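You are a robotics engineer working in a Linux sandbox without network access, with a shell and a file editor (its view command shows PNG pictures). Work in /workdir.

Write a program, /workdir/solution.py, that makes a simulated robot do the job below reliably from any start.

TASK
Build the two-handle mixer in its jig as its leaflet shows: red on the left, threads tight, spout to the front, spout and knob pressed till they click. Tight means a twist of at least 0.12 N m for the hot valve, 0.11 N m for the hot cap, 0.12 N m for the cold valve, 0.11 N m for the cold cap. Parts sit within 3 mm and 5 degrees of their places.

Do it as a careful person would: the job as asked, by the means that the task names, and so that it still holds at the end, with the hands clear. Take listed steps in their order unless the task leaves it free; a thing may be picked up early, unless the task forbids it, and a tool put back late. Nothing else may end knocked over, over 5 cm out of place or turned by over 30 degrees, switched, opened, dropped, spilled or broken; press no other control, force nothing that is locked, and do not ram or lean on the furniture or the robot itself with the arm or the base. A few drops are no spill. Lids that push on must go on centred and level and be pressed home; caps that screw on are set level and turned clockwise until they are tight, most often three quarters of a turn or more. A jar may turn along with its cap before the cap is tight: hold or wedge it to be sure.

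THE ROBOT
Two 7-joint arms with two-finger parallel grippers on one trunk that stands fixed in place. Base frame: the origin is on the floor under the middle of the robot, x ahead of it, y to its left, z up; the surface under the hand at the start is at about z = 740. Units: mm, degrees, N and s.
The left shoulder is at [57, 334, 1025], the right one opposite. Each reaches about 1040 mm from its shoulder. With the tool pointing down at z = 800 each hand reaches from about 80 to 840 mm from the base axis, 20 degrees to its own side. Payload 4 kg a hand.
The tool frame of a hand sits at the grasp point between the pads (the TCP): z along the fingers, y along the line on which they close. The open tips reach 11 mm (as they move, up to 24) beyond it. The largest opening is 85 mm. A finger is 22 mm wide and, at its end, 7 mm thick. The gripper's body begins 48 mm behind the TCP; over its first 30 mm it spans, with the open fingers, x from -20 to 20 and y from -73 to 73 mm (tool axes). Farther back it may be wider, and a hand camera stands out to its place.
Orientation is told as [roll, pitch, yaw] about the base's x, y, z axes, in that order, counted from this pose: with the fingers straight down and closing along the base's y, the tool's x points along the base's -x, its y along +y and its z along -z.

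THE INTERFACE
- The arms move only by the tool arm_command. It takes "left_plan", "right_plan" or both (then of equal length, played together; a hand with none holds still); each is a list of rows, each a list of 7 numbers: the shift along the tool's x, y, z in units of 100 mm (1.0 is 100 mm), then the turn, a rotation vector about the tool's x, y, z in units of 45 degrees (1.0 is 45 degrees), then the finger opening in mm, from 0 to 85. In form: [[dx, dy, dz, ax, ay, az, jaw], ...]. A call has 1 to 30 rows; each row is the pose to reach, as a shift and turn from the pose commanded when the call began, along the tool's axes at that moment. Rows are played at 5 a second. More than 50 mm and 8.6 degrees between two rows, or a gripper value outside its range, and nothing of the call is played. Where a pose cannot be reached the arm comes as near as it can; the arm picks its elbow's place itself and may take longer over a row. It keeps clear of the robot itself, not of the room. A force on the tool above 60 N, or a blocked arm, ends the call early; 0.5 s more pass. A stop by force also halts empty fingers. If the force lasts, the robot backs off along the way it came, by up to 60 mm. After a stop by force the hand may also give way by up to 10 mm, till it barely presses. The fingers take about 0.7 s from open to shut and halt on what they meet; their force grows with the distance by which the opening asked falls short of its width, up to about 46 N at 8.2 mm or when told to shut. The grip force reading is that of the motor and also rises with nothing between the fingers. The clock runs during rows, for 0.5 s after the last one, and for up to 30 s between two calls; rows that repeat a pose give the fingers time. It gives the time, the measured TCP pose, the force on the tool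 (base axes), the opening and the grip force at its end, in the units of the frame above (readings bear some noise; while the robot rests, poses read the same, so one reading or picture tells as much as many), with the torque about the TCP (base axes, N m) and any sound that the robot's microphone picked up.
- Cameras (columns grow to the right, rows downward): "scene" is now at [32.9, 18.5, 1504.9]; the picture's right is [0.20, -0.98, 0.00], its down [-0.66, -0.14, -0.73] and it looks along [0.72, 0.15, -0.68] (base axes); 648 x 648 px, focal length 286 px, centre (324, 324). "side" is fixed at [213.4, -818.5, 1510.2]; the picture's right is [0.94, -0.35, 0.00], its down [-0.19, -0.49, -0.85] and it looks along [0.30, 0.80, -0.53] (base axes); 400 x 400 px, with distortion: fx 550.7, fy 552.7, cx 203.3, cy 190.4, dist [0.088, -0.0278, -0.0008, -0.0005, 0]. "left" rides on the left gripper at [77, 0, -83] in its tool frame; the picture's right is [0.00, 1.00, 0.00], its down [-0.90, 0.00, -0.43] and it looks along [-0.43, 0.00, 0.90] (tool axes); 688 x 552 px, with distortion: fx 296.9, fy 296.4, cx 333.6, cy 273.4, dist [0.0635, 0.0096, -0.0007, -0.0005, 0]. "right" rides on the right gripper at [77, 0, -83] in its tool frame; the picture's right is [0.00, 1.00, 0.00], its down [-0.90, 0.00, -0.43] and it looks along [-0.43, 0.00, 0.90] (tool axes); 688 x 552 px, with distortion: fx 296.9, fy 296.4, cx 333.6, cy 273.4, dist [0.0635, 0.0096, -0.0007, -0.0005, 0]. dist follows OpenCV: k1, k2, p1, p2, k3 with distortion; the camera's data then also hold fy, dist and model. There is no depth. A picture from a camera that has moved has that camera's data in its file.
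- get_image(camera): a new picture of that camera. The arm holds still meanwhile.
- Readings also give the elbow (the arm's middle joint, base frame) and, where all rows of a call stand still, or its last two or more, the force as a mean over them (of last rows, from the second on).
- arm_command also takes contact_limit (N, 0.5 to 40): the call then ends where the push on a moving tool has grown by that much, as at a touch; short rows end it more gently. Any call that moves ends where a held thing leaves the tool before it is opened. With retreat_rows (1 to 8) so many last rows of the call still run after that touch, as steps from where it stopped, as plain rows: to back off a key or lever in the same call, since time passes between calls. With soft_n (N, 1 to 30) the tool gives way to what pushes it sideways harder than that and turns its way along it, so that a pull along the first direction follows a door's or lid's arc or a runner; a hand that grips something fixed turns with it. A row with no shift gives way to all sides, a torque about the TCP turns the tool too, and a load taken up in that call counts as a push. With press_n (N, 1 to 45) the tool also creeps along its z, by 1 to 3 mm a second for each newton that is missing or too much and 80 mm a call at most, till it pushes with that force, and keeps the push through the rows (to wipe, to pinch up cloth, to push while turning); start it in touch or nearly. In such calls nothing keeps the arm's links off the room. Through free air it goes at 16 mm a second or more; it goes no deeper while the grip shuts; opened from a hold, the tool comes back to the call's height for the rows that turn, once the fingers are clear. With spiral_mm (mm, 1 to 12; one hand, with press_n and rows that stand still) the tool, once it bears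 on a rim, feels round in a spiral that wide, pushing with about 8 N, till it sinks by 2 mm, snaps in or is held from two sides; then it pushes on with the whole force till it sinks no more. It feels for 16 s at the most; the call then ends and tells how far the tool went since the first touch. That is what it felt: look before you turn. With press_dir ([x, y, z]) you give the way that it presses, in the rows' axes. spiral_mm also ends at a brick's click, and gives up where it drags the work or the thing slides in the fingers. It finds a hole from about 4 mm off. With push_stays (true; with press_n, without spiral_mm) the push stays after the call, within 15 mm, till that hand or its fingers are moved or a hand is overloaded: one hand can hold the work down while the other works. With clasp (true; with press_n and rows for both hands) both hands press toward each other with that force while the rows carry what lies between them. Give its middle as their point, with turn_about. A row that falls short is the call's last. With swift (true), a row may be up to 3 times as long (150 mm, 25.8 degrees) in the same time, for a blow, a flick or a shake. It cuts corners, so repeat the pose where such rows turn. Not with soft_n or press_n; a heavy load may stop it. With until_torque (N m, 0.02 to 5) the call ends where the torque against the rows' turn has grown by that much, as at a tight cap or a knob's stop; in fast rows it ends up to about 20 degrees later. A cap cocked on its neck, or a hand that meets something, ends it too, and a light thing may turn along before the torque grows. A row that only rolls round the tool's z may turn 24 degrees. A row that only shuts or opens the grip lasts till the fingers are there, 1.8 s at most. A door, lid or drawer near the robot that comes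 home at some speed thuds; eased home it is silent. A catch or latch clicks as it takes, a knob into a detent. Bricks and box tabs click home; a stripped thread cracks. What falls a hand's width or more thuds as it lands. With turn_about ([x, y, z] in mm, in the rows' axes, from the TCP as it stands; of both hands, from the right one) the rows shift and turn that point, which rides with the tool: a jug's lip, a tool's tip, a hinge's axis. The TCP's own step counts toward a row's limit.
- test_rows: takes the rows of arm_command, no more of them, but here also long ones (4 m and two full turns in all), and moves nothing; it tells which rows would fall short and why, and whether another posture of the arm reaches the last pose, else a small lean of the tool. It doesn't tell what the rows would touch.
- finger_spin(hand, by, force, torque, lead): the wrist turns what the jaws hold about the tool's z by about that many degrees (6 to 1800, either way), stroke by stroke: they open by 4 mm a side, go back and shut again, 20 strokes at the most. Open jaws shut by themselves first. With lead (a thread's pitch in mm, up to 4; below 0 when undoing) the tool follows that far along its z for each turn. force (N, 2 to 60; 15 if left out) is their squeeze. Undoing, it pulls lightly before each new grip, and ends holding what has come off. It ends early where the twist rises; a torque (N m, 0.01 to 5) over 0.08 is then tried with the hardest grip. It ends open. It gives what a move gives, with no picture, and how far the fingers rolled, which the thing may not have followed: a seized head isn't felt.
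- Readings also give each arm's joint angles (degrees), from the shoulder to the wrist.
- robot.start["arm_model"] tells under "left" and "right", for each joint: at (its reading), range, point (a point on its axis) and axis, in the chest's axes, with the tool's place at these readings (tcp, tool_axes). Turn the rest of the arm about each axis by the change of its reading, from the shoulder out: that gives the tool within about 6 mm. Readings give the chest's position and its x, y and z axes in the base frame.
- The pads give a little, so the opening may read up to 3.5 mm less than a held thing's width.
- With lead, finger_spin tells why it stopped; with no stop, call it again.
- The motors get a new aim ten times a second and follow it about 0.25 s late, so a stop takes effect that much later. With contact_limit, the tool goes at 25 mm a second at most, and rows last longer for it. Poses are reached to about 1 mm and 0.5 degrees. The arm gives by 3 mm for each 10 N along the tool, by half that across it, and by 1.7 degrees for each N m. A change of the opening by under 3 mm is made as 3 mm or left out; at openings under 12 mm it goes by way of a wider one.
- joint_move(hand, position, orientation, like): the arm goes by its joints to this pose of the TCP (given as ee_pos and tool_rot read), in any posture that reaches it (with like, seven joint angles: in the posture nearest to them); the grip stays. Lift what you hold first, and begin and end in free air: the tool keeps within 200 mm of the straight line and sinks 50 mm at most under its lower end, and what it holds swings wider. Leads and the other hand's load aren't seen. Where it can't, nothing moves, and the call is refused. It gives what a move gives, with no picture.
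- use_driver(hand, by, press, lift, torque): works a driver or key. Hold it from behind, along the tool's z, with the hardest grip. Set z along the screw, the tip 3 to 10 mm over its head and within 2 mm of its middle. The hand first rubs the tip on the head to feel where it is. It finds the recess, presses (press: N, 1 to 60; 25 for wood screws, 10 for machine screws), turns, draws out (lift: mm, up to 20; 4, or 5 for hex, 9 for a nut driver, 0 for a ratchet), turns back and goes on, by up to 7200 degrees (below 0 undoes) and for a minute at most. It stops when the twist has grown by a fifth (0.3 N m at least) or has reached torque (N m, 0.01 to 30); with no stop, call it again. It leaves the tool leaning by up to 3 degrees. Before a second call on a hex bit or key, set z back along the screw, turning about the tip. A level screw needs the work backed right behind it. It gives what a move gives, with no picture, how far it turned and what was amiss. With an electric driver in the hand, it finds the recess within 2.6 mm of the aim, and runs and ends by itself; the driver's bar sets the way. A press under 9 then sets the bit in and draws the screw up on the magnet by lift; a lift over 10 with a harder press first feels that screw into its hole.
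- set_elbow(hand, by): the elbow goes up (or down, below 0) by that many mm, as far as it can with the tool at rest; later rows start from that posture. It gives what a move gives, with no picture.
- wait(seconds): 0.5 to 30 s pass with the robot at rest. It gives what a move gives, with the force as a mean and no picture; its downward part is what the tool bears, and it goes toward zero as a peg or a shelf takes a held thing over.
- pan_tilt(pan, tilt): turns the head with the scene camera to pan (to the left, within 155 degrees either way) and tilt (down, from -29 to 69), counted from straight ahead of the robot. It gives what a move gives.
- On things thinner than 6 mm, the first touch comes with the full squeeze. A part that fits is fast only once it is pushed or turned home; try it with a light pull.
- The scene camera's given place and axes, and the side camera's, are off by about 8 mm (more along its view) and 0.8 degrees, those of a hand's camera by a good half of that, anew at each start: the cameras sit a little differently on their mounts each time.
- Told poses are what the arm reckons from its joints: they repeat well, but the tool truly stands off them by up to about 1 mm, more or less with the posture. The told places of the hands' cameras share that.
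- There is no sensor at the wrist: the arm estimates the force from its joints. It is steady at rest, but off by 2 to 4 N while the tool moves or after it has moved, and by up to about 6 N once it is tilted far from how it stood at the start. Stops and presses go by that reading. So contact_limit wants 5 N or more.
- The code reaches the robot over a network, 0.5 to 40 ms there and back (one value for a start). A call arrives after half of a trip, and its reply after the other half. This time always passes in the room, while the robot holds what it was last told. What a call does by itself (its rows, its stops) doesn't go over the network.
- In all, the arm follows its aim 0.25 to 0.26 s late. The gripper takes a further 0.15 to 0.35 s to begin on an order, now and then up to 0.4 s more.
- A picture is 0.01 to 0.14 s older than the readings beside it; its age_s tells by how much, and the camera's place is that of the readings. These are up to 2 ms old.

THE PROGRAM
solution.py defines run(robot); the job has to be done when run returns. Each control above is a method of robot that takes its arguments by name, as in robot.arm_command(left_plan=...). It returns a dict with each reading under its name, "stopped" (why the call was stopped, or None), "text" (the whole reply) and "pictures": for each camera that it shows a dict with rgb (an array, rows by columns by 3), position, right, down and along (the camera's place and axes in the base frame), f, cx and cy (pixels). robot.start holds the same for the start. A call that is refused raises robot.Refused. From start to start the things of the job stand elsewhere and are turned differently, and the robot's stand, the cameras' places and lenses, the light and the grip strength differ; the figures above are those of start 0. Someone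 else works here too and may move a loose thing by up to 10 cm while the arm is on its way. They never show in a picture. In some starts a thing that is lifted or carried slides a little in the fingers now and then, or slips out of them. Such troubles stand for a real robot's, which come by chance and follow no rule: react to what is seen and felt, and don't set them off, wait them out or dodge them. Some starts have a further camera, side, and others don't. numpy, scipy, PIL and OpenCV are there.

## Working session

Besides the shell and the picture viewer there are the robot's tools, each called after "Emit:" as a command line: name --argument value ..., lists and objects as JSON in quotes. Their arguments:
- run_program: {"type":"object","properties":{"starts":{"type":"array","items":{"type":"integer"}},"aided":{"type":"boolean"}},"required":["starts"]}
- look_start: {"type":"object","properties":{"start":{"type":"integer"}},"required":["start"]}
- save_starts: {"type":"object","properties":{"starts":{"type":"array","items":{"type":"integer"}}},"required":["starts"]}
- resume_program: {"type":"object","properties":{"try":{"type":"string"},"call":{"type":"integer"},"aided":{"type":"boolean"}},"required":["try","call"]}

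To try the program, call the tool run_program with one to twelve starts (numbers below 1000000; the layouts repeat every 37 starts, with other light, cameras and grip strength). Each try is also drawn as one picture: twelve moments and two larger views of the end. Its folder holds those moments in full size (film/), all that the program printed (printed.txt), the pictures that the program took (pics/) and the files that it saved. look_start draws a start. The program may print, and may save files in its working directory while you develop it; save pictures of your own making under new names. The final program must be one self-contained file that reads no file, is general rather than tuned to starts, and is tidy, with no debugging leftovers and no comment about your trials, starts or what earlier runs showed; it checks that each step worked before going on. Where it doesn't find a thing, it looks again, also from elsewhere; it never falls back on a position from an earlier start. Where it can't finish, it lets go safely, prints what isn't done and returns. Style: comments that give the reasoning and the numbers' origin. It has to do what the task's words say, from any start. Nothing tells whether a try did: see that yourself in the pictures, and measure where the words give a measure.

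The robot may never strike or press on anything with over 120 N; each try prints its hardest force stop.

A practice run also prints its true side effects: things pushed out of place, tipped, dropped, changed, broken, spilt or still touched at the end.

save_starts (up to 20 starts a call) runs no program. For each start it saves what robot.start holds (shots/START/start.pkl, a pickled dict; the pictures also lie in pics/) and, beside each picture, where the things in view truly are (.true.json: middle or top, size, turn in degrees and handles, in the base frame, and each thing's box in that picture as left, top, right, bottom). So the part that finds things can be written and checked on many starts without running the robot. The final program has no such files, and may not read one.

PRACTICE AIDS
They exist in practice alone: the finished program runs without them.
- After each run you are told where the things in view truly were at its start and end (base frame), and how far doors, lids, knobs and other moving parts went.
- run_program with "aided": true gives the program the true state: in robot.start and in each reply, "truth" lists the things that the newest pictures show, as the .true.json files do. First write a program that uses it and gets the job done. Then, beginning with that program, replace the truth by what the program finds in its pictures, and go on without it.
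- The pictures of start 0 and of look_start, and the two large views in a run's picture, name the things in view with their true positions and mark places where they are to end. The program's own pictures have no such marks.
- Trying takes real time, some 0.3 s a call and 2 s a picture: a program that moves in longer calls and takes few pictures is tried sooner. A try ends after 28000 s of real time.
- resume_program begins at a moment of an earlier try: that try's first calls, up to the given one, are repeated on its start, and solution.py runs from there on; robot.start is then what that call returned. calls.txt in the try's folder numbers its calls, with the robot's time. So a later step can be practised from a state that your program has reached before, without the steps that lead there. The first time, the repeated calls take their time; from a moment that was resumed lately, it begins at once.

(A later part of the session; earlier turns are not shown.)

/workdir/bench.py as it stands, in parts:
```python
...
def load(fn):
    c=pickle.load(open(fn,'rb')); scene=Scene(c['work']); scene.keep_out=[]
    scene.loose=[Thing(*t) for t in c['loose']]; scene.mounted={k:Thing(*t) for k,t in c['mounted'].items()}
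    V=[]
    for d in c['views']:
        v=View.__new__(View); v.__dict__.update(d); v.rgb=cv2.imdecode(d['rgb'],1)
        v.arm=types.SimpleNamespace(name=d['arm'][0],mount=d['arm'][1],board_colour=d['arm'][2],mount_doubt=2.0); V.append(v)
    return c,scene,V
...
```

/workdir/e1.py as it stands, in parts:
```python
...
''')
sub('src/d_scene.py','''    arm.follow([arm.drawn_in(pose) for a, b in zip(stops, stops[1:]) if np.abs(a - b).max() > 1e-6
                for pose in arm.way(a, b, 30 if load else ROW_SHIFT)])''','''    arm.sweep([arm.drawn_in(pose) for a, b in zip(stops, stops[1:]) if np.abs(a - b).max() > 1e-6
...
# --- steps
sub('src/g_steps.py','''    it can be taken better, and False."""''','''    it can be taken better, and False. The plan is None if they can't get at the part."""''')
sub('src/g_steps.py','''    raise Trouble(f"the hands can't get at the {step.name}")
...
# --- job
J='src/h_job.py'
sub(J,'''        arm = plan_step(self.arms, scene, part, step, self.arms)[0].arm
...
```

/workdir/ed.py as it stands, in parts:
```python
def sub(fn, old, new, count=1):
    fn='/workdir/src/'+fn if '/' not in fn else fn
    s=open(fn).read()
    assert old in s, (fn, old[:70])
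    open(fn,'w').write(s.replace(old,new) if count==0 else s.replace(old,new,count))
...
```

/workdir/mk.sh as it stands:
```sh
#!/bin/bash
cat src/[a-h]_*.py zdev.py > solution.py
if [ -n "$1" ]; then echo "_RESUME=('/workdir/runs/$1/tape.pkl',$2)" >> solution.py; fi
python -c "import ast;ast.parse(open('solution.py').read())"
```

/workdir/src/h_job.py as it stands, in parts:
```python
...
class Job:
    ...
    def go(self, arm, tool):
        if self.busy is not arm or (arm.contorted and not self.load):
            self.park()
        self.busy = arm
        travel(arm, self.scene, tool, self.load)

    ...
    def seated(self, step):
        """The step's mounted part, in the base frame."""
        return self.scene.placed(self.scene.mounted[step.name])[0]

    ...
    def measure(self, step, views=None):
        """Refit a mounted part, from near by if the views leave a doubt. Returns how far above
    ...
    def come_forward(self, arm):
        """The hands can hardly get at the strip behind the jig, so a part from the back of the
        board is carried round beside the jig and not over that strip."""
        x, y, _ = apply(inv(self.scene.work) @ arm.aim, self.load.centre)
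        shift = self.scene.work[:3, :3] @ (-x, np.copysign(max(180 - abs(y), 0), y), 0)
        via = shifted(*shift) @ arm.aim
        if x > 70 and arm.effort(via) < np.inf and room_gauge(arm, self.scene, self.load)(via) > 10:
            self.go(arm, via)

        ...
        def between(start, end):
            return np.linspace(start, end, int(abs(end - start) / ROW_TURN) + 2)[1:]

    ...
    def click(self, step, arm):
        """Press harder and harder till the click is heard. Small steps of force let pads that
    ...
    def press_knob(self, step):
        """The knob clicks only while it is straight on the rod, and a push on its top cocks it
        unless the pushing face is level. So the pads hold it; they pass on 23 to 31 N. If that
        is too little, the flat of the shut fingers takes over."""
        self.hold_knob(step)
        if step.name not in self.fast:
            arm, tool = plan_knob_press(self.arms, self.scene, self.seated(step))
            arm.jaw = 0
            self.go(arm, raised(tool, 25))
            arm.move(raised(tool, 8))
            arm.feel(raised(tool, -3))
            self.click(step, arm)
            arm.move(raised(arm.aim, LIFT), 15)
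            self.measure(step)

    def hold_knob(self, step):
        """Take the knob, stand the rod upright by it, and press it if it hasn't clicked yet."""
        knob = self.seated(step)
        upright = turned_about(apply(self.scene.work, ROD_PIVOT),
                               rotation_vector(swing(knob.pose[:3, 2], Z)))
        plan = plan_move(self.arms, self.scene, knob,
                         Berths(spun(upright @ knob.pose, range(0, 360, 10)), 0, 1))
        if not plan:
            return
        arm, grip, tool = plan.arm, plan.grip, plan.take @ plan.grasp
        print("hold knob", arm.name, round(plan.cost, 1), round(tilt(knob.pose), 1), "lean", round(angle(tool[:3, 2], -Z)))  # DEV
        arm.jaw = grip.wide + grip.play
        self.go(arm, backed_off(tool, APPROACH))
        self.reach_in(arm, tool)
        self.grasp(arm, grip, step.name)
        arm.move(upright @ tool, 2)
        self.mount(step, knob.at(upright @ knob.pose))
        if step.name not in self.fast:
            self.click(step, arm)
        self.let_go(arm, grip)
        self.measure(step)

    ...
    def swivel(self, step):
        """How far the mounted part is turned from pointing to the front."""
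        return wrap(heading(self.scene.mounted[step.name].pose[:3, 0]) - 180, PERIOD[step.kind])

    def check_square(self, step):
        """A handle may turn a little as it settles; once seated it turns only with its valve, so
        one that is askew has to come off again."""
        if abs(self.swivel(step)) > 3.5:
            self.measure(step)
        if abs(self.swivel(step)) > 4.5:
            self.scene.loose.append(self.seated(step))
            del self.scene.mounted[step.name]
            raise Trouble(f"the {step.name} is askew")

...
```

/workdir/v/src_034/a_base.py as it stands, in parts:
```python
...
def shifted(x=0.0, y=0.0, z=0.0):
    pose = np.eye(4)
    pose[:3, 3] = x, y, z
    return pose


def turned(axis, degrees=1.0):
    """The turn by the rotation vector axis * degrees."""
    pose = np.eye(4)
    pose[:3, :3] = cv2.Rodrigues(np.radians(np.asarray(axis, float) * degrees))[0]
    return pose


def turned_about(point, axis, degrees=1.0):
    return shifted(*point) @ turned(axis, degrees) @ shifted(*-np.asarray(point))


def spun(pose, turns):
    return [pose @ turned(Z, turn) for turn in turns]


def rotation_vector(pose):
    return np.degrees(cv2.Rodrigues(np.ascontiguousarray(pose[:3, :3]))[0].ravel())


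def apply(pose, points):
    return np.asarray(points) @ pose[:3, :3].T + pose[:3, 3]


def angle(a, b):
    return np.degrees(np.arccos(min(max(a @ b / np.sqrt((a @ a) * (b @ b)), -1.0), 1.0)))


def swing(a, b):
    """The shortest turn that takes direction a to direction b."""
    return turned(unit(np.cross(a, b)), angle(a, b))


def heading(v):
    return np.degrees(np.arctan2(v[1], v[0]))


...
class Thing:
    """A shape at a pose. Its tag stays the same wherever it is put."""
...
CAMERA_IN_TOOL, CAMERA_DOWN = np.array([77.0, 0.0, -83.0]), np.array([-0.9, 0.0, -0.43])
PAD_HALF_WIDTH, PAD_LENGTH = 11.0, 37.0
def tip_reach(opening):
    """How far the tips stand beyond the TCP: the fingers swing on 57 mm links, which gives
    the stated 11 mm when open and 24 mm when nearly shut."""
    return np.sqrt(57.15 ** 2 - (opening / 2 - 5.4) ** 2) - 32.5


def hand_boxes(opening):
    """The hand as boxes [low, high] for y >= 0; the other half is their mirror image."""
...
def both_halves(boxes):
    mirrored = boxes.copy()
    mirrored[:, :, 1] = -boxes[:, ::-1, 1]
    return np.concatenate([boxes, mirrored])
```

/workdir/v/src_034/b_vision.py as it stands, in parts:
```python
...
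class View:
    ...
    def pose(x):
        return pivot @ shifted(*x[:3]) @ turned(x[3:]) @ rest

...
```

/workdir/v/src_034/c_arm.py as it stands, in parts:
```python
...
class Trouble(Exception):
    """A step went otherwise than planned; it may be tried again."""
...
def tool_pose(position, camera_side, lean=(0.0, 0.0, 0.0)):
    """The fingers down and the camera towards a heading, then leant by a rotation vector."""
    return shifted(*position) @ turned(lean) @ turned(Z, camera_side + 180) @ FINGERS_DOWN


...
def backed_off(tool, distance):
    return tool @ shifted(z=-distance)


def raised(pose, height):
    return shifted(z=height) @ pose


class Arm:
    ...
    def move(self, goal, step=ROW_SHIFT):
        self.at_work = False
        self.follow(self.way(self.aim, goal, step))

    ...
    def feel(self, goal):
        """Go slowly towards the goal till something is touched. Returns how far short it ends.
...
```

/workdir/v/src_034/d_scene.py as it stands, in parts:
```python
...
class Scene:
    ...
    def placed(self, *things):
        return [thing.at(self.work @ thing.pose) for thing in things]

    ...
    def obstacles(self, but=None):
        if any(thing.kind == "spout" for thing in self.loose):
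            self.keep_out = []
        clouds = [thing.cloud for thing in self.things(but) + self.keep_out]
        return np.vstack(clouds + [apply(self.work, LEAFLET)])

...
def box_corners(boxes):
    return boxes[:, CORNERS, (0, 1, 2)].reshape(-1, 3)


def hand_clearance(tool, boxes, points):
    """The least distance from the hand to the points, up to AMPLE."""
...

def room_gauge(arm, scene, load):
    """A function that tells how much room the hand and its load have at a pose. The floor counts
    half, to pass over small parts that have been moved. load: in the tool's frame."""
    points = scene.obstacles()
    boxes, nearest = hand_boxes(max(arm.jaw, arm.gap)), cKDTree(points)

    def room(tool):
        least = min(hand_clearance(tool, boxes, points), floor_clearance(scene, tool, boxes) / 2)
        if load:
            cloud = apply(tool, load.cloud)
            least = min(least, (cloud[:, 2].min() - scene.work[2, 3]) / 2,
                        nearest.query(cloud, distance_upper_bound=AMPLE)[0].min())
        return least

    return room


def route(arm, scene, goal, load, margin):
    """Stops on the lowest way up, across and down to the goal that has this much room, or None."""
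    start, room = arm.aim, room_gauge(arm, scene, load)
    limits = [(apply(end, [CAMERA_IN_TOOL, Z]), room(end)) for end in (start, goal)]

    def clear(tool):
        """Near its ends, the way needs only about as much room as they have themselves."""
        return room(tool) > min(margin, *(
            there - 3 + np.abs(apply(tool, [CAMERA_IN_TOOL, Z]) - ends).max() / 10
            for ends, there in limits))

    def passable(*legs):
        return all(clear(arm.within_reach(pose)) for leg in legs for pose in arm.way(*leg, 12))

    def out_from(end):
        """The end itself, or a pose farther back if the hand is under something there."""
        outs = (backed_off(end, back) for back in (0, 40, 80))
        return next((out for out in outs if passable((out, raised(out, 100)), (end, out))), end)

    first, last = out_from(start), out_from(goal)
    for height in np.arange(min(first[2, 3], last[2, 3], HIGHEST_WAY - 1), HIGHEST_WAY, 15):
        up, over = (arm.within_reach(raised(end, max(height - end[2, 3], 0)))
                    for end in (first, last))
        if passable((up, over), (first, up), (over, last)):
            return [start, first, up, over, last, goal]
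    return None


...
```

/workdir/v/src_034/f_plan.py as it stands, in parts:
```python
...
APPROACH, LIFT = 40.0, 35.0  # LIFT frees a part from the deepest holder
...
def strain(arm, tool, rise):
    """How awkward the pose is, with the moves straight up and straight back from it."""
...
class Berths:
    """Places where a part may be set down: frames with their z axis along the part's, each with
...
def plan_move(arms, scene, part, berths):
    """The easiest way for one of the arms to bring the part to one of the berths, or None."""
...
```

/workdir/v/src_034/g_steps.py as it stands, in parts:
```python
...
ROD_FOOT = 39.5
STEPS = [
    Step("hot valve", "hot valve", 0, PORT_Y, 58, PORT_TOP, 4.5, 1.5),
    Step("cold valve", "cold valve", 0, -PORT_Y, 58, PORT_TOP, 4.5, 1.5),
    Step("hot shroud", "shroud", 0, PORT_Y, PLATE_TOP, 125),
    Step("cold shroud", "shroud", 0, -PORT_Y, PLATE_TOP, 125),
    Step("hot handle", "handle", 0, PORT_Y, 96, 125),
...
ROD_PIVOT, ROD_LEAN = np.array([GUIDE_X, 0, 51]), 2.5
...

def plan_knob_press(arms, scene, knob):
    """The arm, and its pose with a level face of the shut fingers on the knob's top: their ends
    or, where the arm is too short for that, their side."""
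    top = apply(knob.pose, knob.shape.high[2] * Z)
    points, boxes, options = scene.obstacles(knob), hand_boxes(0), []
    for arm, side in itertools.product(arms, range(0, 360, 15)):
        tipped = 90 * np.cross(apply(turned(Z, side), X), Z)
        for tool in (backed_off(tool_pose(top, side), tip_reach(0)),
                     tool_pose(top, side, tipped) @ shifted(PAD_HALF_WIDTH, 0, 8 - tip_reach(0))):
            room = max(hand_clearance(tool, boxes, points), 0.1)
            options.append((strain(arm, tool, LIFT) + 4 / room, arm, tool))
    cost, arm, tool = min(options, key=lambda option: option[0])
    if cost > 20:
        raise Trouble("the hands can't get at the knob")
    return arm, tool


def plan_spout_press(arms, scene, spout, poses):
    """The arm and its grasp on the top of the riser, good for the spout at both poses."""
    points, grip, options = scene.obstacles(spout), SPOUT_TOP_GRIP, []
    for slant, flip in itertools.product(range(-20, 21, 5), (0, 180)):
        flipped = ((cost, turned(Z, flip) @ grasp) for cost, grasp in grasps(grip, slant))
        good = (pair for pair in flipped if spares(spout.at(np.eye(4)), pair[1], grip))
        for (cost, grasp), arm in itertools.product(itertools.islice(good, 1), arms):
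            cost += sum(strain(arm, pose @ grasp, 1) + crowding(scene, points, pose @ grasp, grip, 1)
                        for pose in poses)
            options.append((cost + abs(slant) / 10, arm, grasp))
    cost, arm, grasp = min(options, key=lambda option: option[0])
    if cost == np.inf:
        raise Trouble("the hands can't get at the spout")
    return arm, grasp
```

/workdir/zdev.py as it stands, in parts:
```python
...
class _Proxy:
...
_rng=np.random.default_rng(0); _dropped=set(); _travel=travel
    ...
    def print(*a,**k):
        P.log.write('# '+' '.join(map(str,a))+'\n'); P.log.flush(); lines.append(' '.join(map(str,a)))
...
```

```bash
cd /workdir; cat > /tmp/p.py <<'EOF'
from ed import *
sub('src/d_scene.py','''def room_gauge(arm, scene, load):''','''def room_gauge(scene, opening, load):''')
sub('src/d_scene.py','''    boxes, nearest = hand_boxes(max(arm.jaw, arm.gap)), cKDTree(points)''','''    boxes, nearest = hand_boxes(opening), cKDTree(points)''')
between('src/d_scene.py','''    start, room = arm.aim, room_gauge(arm, scene, load)''','''    def passable(*legs):''','''    # Fingers may take the whole way to open or shut, and their tips reach farther when shut.
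    openings = [arm.gap] if load or abs(arm.jaw - arm.gap) < 3 else [arm.gap, arm.jaw]
    start, rooms = arm.aim, [room_gauge(scene, opening, load) for opening in openings]
    ends = np.array([apply(end, [CAMERA_IN_TOOL, Z]) for end in (start, goal)])
    at_ends = np.array([(room(start), room(goal)) for room in rooms])

    def clear(tool):
        """Near its ends, the way needs only about as much room as they have themselves."""
        away = np.abs(apply(tool, [CAMERA_IN_TOOL, Z]) - ends).max((1, 2))
        needs = np.minimum((at_ends - 3 + away / 10).min(1), margin)
        return all(room(tool) > need for room, need in zip(rooms, needs))

''')
sub('src/h_job.py','''room_gauge(arm, self.scene, self.load)(via) > 10:''','''room_gauge(self.scene, arm.gap, self.load)(via) > 10:''')
between('src/h_job.py','''        self.hold_knob(step)
        if step.name not in self.fast:
            arm, tool = plan_knob_press''','''    def hold_knob(self, step):''','''        self.hold_knob(step)
        if step.name not in self.fast:
            self.touch_knob(step)

    def touch_knob(self, step):
        """Lay the shut fingers on the knob, draw the rod upright by it, and press it if it hasn't
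        clicked yet."""
        knob = self.seated(step)
        top = apply(knob.pose, knob.shape.high[2] * Z)
        arm, tool = plan_knob_press(self.arms, self.scene, knob, top)
        print("touch knob", arm.name, top, round(angle(tool[:3, 2], -Z)))  # DEV
        arm.jaw = 0
        self.go(arm, raised(tool, 25))
        arm.move(raised(tool, 8))
        arm.feel(raised(tool, -3))
        arm.move(shifted(*(apply(self.scene.work, ROD_PIVOT) - top)[:2]) @ arm.aim, 1)
        if step.name not in self.fast:
            self.click(step, arm)
        arm.move(raised(arm.aim, LIFT), 15)
        self.measure(step)

''')
sub('src/h_job.py','''        if not plan:
            return
        arm, grip, tool = plan.arm, plan.grip, plan.take @ plan.grasp''','''        if not plan:  # the spout may leave no room for the fingers
            return self.touch_knob(step)
        arm, grip, tool = plan.arm, plan.grip, plan.take @ plan.grasp''')
sub('src/g_steps.py','''def plan_knob_press(arms, scene, knob):''','''def plan_knob_press(arms, scene, knob, top):''')
sub('src/g_steps.py','''    top = apply(knob.pose, knob.shape.high[2] * Z)
    points, boxes, options''','''    points, boxes, options''')
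sub('src/g_steps.py','''            room = max(hand_clearance(tool, boxes, points), 0.1)
            options.append((strain(arm, tool, LIFT) + 4 / room, arm, tool))''','''            room = min(hand_clearance(raised(tool, up), boxes, points) for up in (0, LIFT))
            options.append((strain(arm, tool, LIFT) + 4 / max(room, 0.1), arm, tool))''')
between('src/h_job.py','''    def check_square(self, step):''','''            self.scene.loose.append(self.seated(step))''','''    def check_square(self, step):
        """A handle may turn a little as it is let go; once seated it turns only with its valve, so
        one that is askew has to come off again. One picture tells its turn to 3 degrees and a
        close look to 2, which are taken off the 5 that are allowed."""
        if abs(self.swivel(step)) > 2:
            self.measure(step)
        if abs(self.swivel(step)) > 3:
''')
EOF
python /tmp/p.py; ./mk.sh; cat dev.py | head -30; cat > t69.py <<'EOF'
from dev import *
import pickle
st=pickle.load(open('shots/0/start.pkl','rb'))
class R: pass
arms=[Arm(R,dict(st),n) for n in ('left','right')]
for hx in (600,650,700):
  for hy in (-100,0,150):
    sc=Scene(shifted(hx,hy,750)); sc.keep_out=[]
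    for s in STEPS:
        sc.mounted[s.name]=Thing(s.kind,shifted(s.x,s.y,s.home)@turned(Z,180))
    out=[]
    for side in (0,90,180):
        lean=turned_about(ROD_PIVOT,np.cross(Z,apply(turned(Z,side),X)),2.5)
        sc.mounted['knob'].pose=lean@shifted(34,0,126); sc.mounted['rod'].pose=lean@shifted(34,0,ROD_FOOT)
        knob=sc.placed(sc.mounted['knob'])[0]
        upright = turned_about(apply(sc.work, ROD_PIVOT), rotation_vector(swing(knob.pose[:3, 2], Z)))
        plan=plan_move(arms,sc,knob,Berths(spun(upright @ knob.pose, range(0, 360, 10)), 0, 1))
        top=apply(knob.pose,20*Z)
        try:
            arm,tool=plan_knob_press(arms,sc,knob,top)
            o=f"{arm.name[0]} lean {angle(tool[:3,2],-Z):.0f} dir {heading(tool[:3,2]):.0f} room {hand_clearance(tool,hand_boxes(0),sc.obstacles(knob)):.1f}"
        except Trouble: o='none'
        out.append(('hold' if plan else '----')+' '+o)
    print(hx,hy,out)
EOF
python t69.py
```

```text
import pickle,glob,json,sys,time
for f in sorted(glob.glob('/workdir/src/[a-h]_*.py')): exec(compile(open(f).read(),f,'exec'))
np.set_printoptions(precision=2,suppress=True,linewidth=170,legacy='1.25')
def tape(run):
    f=open(f'/workdir/runs/{run}/tape.pkl','rb'); T=pickle.load(f)
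    if isinstance(T,tuple):
        T=[T]
        while f.peek(1): T.append(pickle.load(f))
    for n,k,r in T:
        for p in r['pictures'].values(): p['rgb']=cv2.imdecode(p['rgb'],1)
    return T
def tapeviews(run):
    T=tape(run); readings=dict(T[0][2]); arms={n:Arm(None,readings,n) for n in('left','right')}; V=[]; truth=[]
    for i,(n,k,r) in enumerate(T):
        readings.update(r)
        if n in('get_image','dev') and k['camera'] in arms:
            v=View(r['pictures'][k['camera']],arms[k['camera']]); v.n=i; v.truth=r.get('truth'); V.append(v)
    return T,arms,V
def overlay(v,things,sc=3,half=None,others=(),centre=None,col=(0,255,0)):
    c=v.project(things[0].centre if centre is None else centre)
    if half is None: half=int(things[0].shape.radius*297/np.linalg.norm(things[0].centre-v.camera[:3,3])*1.15)+6
    if sc>20: sc=sc/(2*half)
    M=np.array([[-sc,0,sc*(c[0]+half)],[0,-sc,sc*(c[1]+half)]]); n=int(round(2*half*sc))
    im=cv2.warpAffine(v.rgb,M,(n,n),flags=cv2.INTER_CUBIC)
    for t in things:
        P,uv,nr,L=v.outline(t,[o for o in others if o.tag is not t.tag])
        for q in uv@M[:,:2].T+M[:,2]: cv2.circle(im,(int(q[0]*16),int(q[1]*16)),10,col,-1,cv2.LINE_AA,4)
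    return im
def full(v,things=(),col=(0,255,0)):
    im=v.rgb.copy()
600 -100 ['hold r lean 0 dir 0 room 11.5', 'hold r lean 0 dir 0 room 11.5', 'hold r lean 0 dir 0 room 8.1']
600 0 ['hold r lean 0 dir 0 room 11.5', 'hold l lean 0 dir 0 room 11.5', 'hold r lean 0 dir 0 room 8.1']
600 150 ['hold l lean 0 dir 0 room 11.5', 'hold l lean 0 dir 0 room 11.5', 'hold l lean 0 dir 0 room 8.1']
650 -100 ['hold r lean 0 dir 0 room 11.5', 'hold r lean 0 dir 0 room 11.5', 'hold r lean 0 dir 0 room 8.1']
650 0 ['hold none', 'hold none', 'hold none']
650 150 ['hold l lean 0 dir 0 room 11.5', 'hold l lean 0 dir 0 room 11.5', 'hold l lean 0 dir 0 room 8.1']
700 -100 ['hold none', 'hold none', 'hold none']
700 0 ['---- none', '---- none', '---- none']
700 150 ['hold none', 'hold none', 'hold none']
```

```bash
cd /workdir; cat > /tmp/p.py <<'EOF'
from ed import *
between('src/g_steps.py','''def plan_knob_press(arms, scene, knob, top):''','''def plan_spout_press(''','''def plan_knob_touch(arms, scene, knob, top, level):
    """The arm, and its pose with the shut fingers on the knob's top. If they have to lie level,
    that is with their ends or, where the arm is too short for that, with their side."""
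    points, boxes, tools = scene.obstacles(knob), hand_boxes(0), []
    for side in range(0, 360, 15):
        axis = np.cross(apply(turned(Z, side), X), Z)
        tools += [backed_off(tool_pose(top, side), tip_reach(0)),
                  tool_pose(top, side, 90 * axis) @ shifted(PAD_HALF_WIDTH, 0, 8 - tip_reach(0))]
        for lean, roll in itertools.product(() if level else (20, 35, 50, 65), range(0, 360, 90)):
            tool = tool_pose(top, side + roll, lean * axis)
            corners = apply(tool, box_corners(both_halves(boxes[:1])))
            tools.append(shifted(*top - corners[corners[:, 2] < corners[:, 2].min() + 0.1].mean(0)) @ tool)
    options = []
    for arm, tool in itertools.product(arms, tools):
        cost = strain(arm, tool, LIFT)
        if cost < np.inf:
            room = min(hand_clearance(raised(tool, up), boxes, points) for up in (0, LIFT))
            options += [(cost + 4 / room, arm, tool)] if room > 1 else []
    if not options:
        raise Trouble("the hands can't get at the knob")
    return min(options, key=lambda option: option[0])[1:]


''')
sub('src/h_job.py','plan_knob_press(self.arms, self.scene, knob, top)','plan_knob_touch(self.arms, self.scene, knob, top, step.name not in self.fast)')
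EOF
python /tmp/p.py; sed -i 's/plan_knob_press(arms,sc,knob,top)/plan_knob_touch(arms,sc,knob,top,False)/; s/for hy in (-100,0,150)/for hy in (-100,-50,0,150)/; s/for hx in (600,650,700)/for hx in (650,700)/' t69.py; time python t69.py; python - <<'EOF'
import json,glob,collections
c=collections.Counter()
for s in range(37):
    for f in glob.glob(f'/workdir/shots/{s}/pics/*scene.true.json')+glob.glob(f'/workdir/shots/{s}/*scene.true.json'):
        T=json.load(open(f)); T=T if isinstance(T,list) else T.get('things',T)
        for t in T:
            if t['name']=='tap body': c[(round(t['centre'][0]-7),round(t['centre'][1]))]+=1
        break
print(sorted(c.items()))
EOF
```

```text
650 -100 ['hold r lean 20 dir 75 room 11.6', 'hold r lean 20 dir 90 room 11.5', 'hold r lean 20 dir 90 room 8.4']
650 -50 ['hold r lean 20 dir 75 room 11.6', 'hold r lean 20 dir 90 room 11.5', 'hold r lean 20 dir 90 room 8.4']
650 0 ['hold r lean 20 dir 75 room 11.6', 'hold l lean 20 dir -75 room 11.5', 'hold l lean 20 dir -75 room 7.0']
650 150 ['hold l lean 20 dir -90 room 11.6', 'hold l lean 20 dir -90 room 11.5', 'hold l lean 0 dir 0 room 8.1']
700 -100 ['hold r lean 20 dir 60 room 10.0', 'hold r lean 20 dir 75 room 9.5', 'hold r lean 20 dir 75 room 7.0']
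700 -50 ['---- r lean 20 dir 60 room 10.0', 'hold r lean 35 dir 75 room 9.7', '---- r lean 35 dir 75 room 7.4']
700 0 ['---- l lean 35 dir -75 room 11.6', '---- l lean 35 dir -75 room 11.5', '---- l lean 35 dir -75 room 7.4']
700 150 ['hold l lean 20 dir -60 room 10.0', 'hold l lean 20 dir -75 room 11.5', 'hold l lean 20 dir -75 room 7.0']
[((600, -50), 2), ((600, 0), 3), ((600, 50), 3), ((600, 100), 3), ((600, 150), 2), ((650, -50), 1), ((650, 0), 3), ((650, 50), 6), ((650, 100), 2), ((650, 150), 1), ((700, 0), 4), ((700, 50), 3), ((700, 100), 1), ((700, 150), 1)]
real	2m42.207s
user	2m42.163s
sys	0m0.084s
```

```bash
cd /workdir; cat rp2.py | head -40; ./mk.sh 034_start24 582; tail -n 2 solution.py
```

```text
# replay a try offline; hook(G) installs probes
import sys,os,pickle
def replay(run,hook):
    os.makedirs('/tmp/rp_'+run,exist_ok=True); os.chdir('/tmp/rp_'+run)
    G={'__name__':'old'}; exec(open(f'/workdir/runs/{run}/solution.py').read(),G); np=G['np']
    f=open(f'/workdir/runs/{run}/tape.pkl','rb'); T=[]
    while f.peek(1): T.append(pickle.load(f))
    class R:
        class Refused(Exception): pass
        def __getattr__(s,n): raise SystemExit('end of tape')
    G['_RESUME']=('x',0); G['_unpack']=lambda fn,n:T
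    hook(G); G['run'](R())
    _print(lines[-1][-300:] if lines else '', f'| cpu {_tm.process_time()-P.t0:.0f}s {_rs.getrusage(0).ru_maxrss//1024}MB')
_RESUME=('/workdir/runs/034_start24/tape.pkl',582)
```

Emit:
resume_program --try "034_start24" --call 582 --aided true

```text
start 24: the program ran to its end; ended at 1280 s after 10 calls; force stops 0; side effects: none; picture: runs/035_start24/film.png
truly, at the start (base frame, mm): bell shroud middle [671.0, 196.0, 769.0], turned -12.0 degrees; cross handle middle [725.0, 110.0, 760.0], turned -90.0 degrees; bell shroud middle [635.0, -265.0, 769.0], turned -90.0 degrees; cross handle middle [750.0, -194.0, 760.0], turned -22.0 degrees; spout ring middle [731.0, 287.0, 758.0], turned -76.0 degrees; waste rod middle [830.0, -200.0, 797.0], turned -90.0 degrees; hot valve middle [584.0, 56.0, 761.0], turned -129.0 degrees; hot cap middle [604.0, 235.0, 757.0], turned 10.0 degrees; cold valve middle [635.0, -190.0, 784.0], turned -90.0 degrees; cold cap middle [635.0, -340.0, 757.0], turned -90.0 degrees; swan spout middle [840.0, 137.0, 834.0], turned -179.0 degrees; rod knob middle [730.0, -310.0, 760.0], turned -90.0 degrees
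truly, at the end (base frame, mm): bell shroud middle [699.0, 2.0, 825.0], turned -144.0 degrees; cross handle middle [700.0, 2.0, 856.0], turned 179.0 degrees; bell shroud middle [700.0, -100.0, 825.0], turned -152.0 degrees; cross handle middle [700.0, -100.0, 856.0], turned 0.0 degrees; spout ring middle [699.0, -49.0, 814.0], turned 137.0 degrees; waste rod middle [734.0, -50.0, 836.0], turned -41.0 degrees; hot valve middle [700.0, 1.0, 842.0], turned 143.0 degrees; hot cap middle [700.0, 1.0, 874.0], turned -129.0 degrees; cold valve middle [700.0, -101.0, 842.0], turned -160.0 degrees; cold cap middle [700.0, -101.0, 874.0], turned 164.0 degrees; swan spout middle [657.0, -49.0, 893.0], turned -91.0 degrees; rod knob middle [734.0, -50.0, 886.0], turned -163.0 degrees
The mixer is built. | cpu 160s 406MB
```

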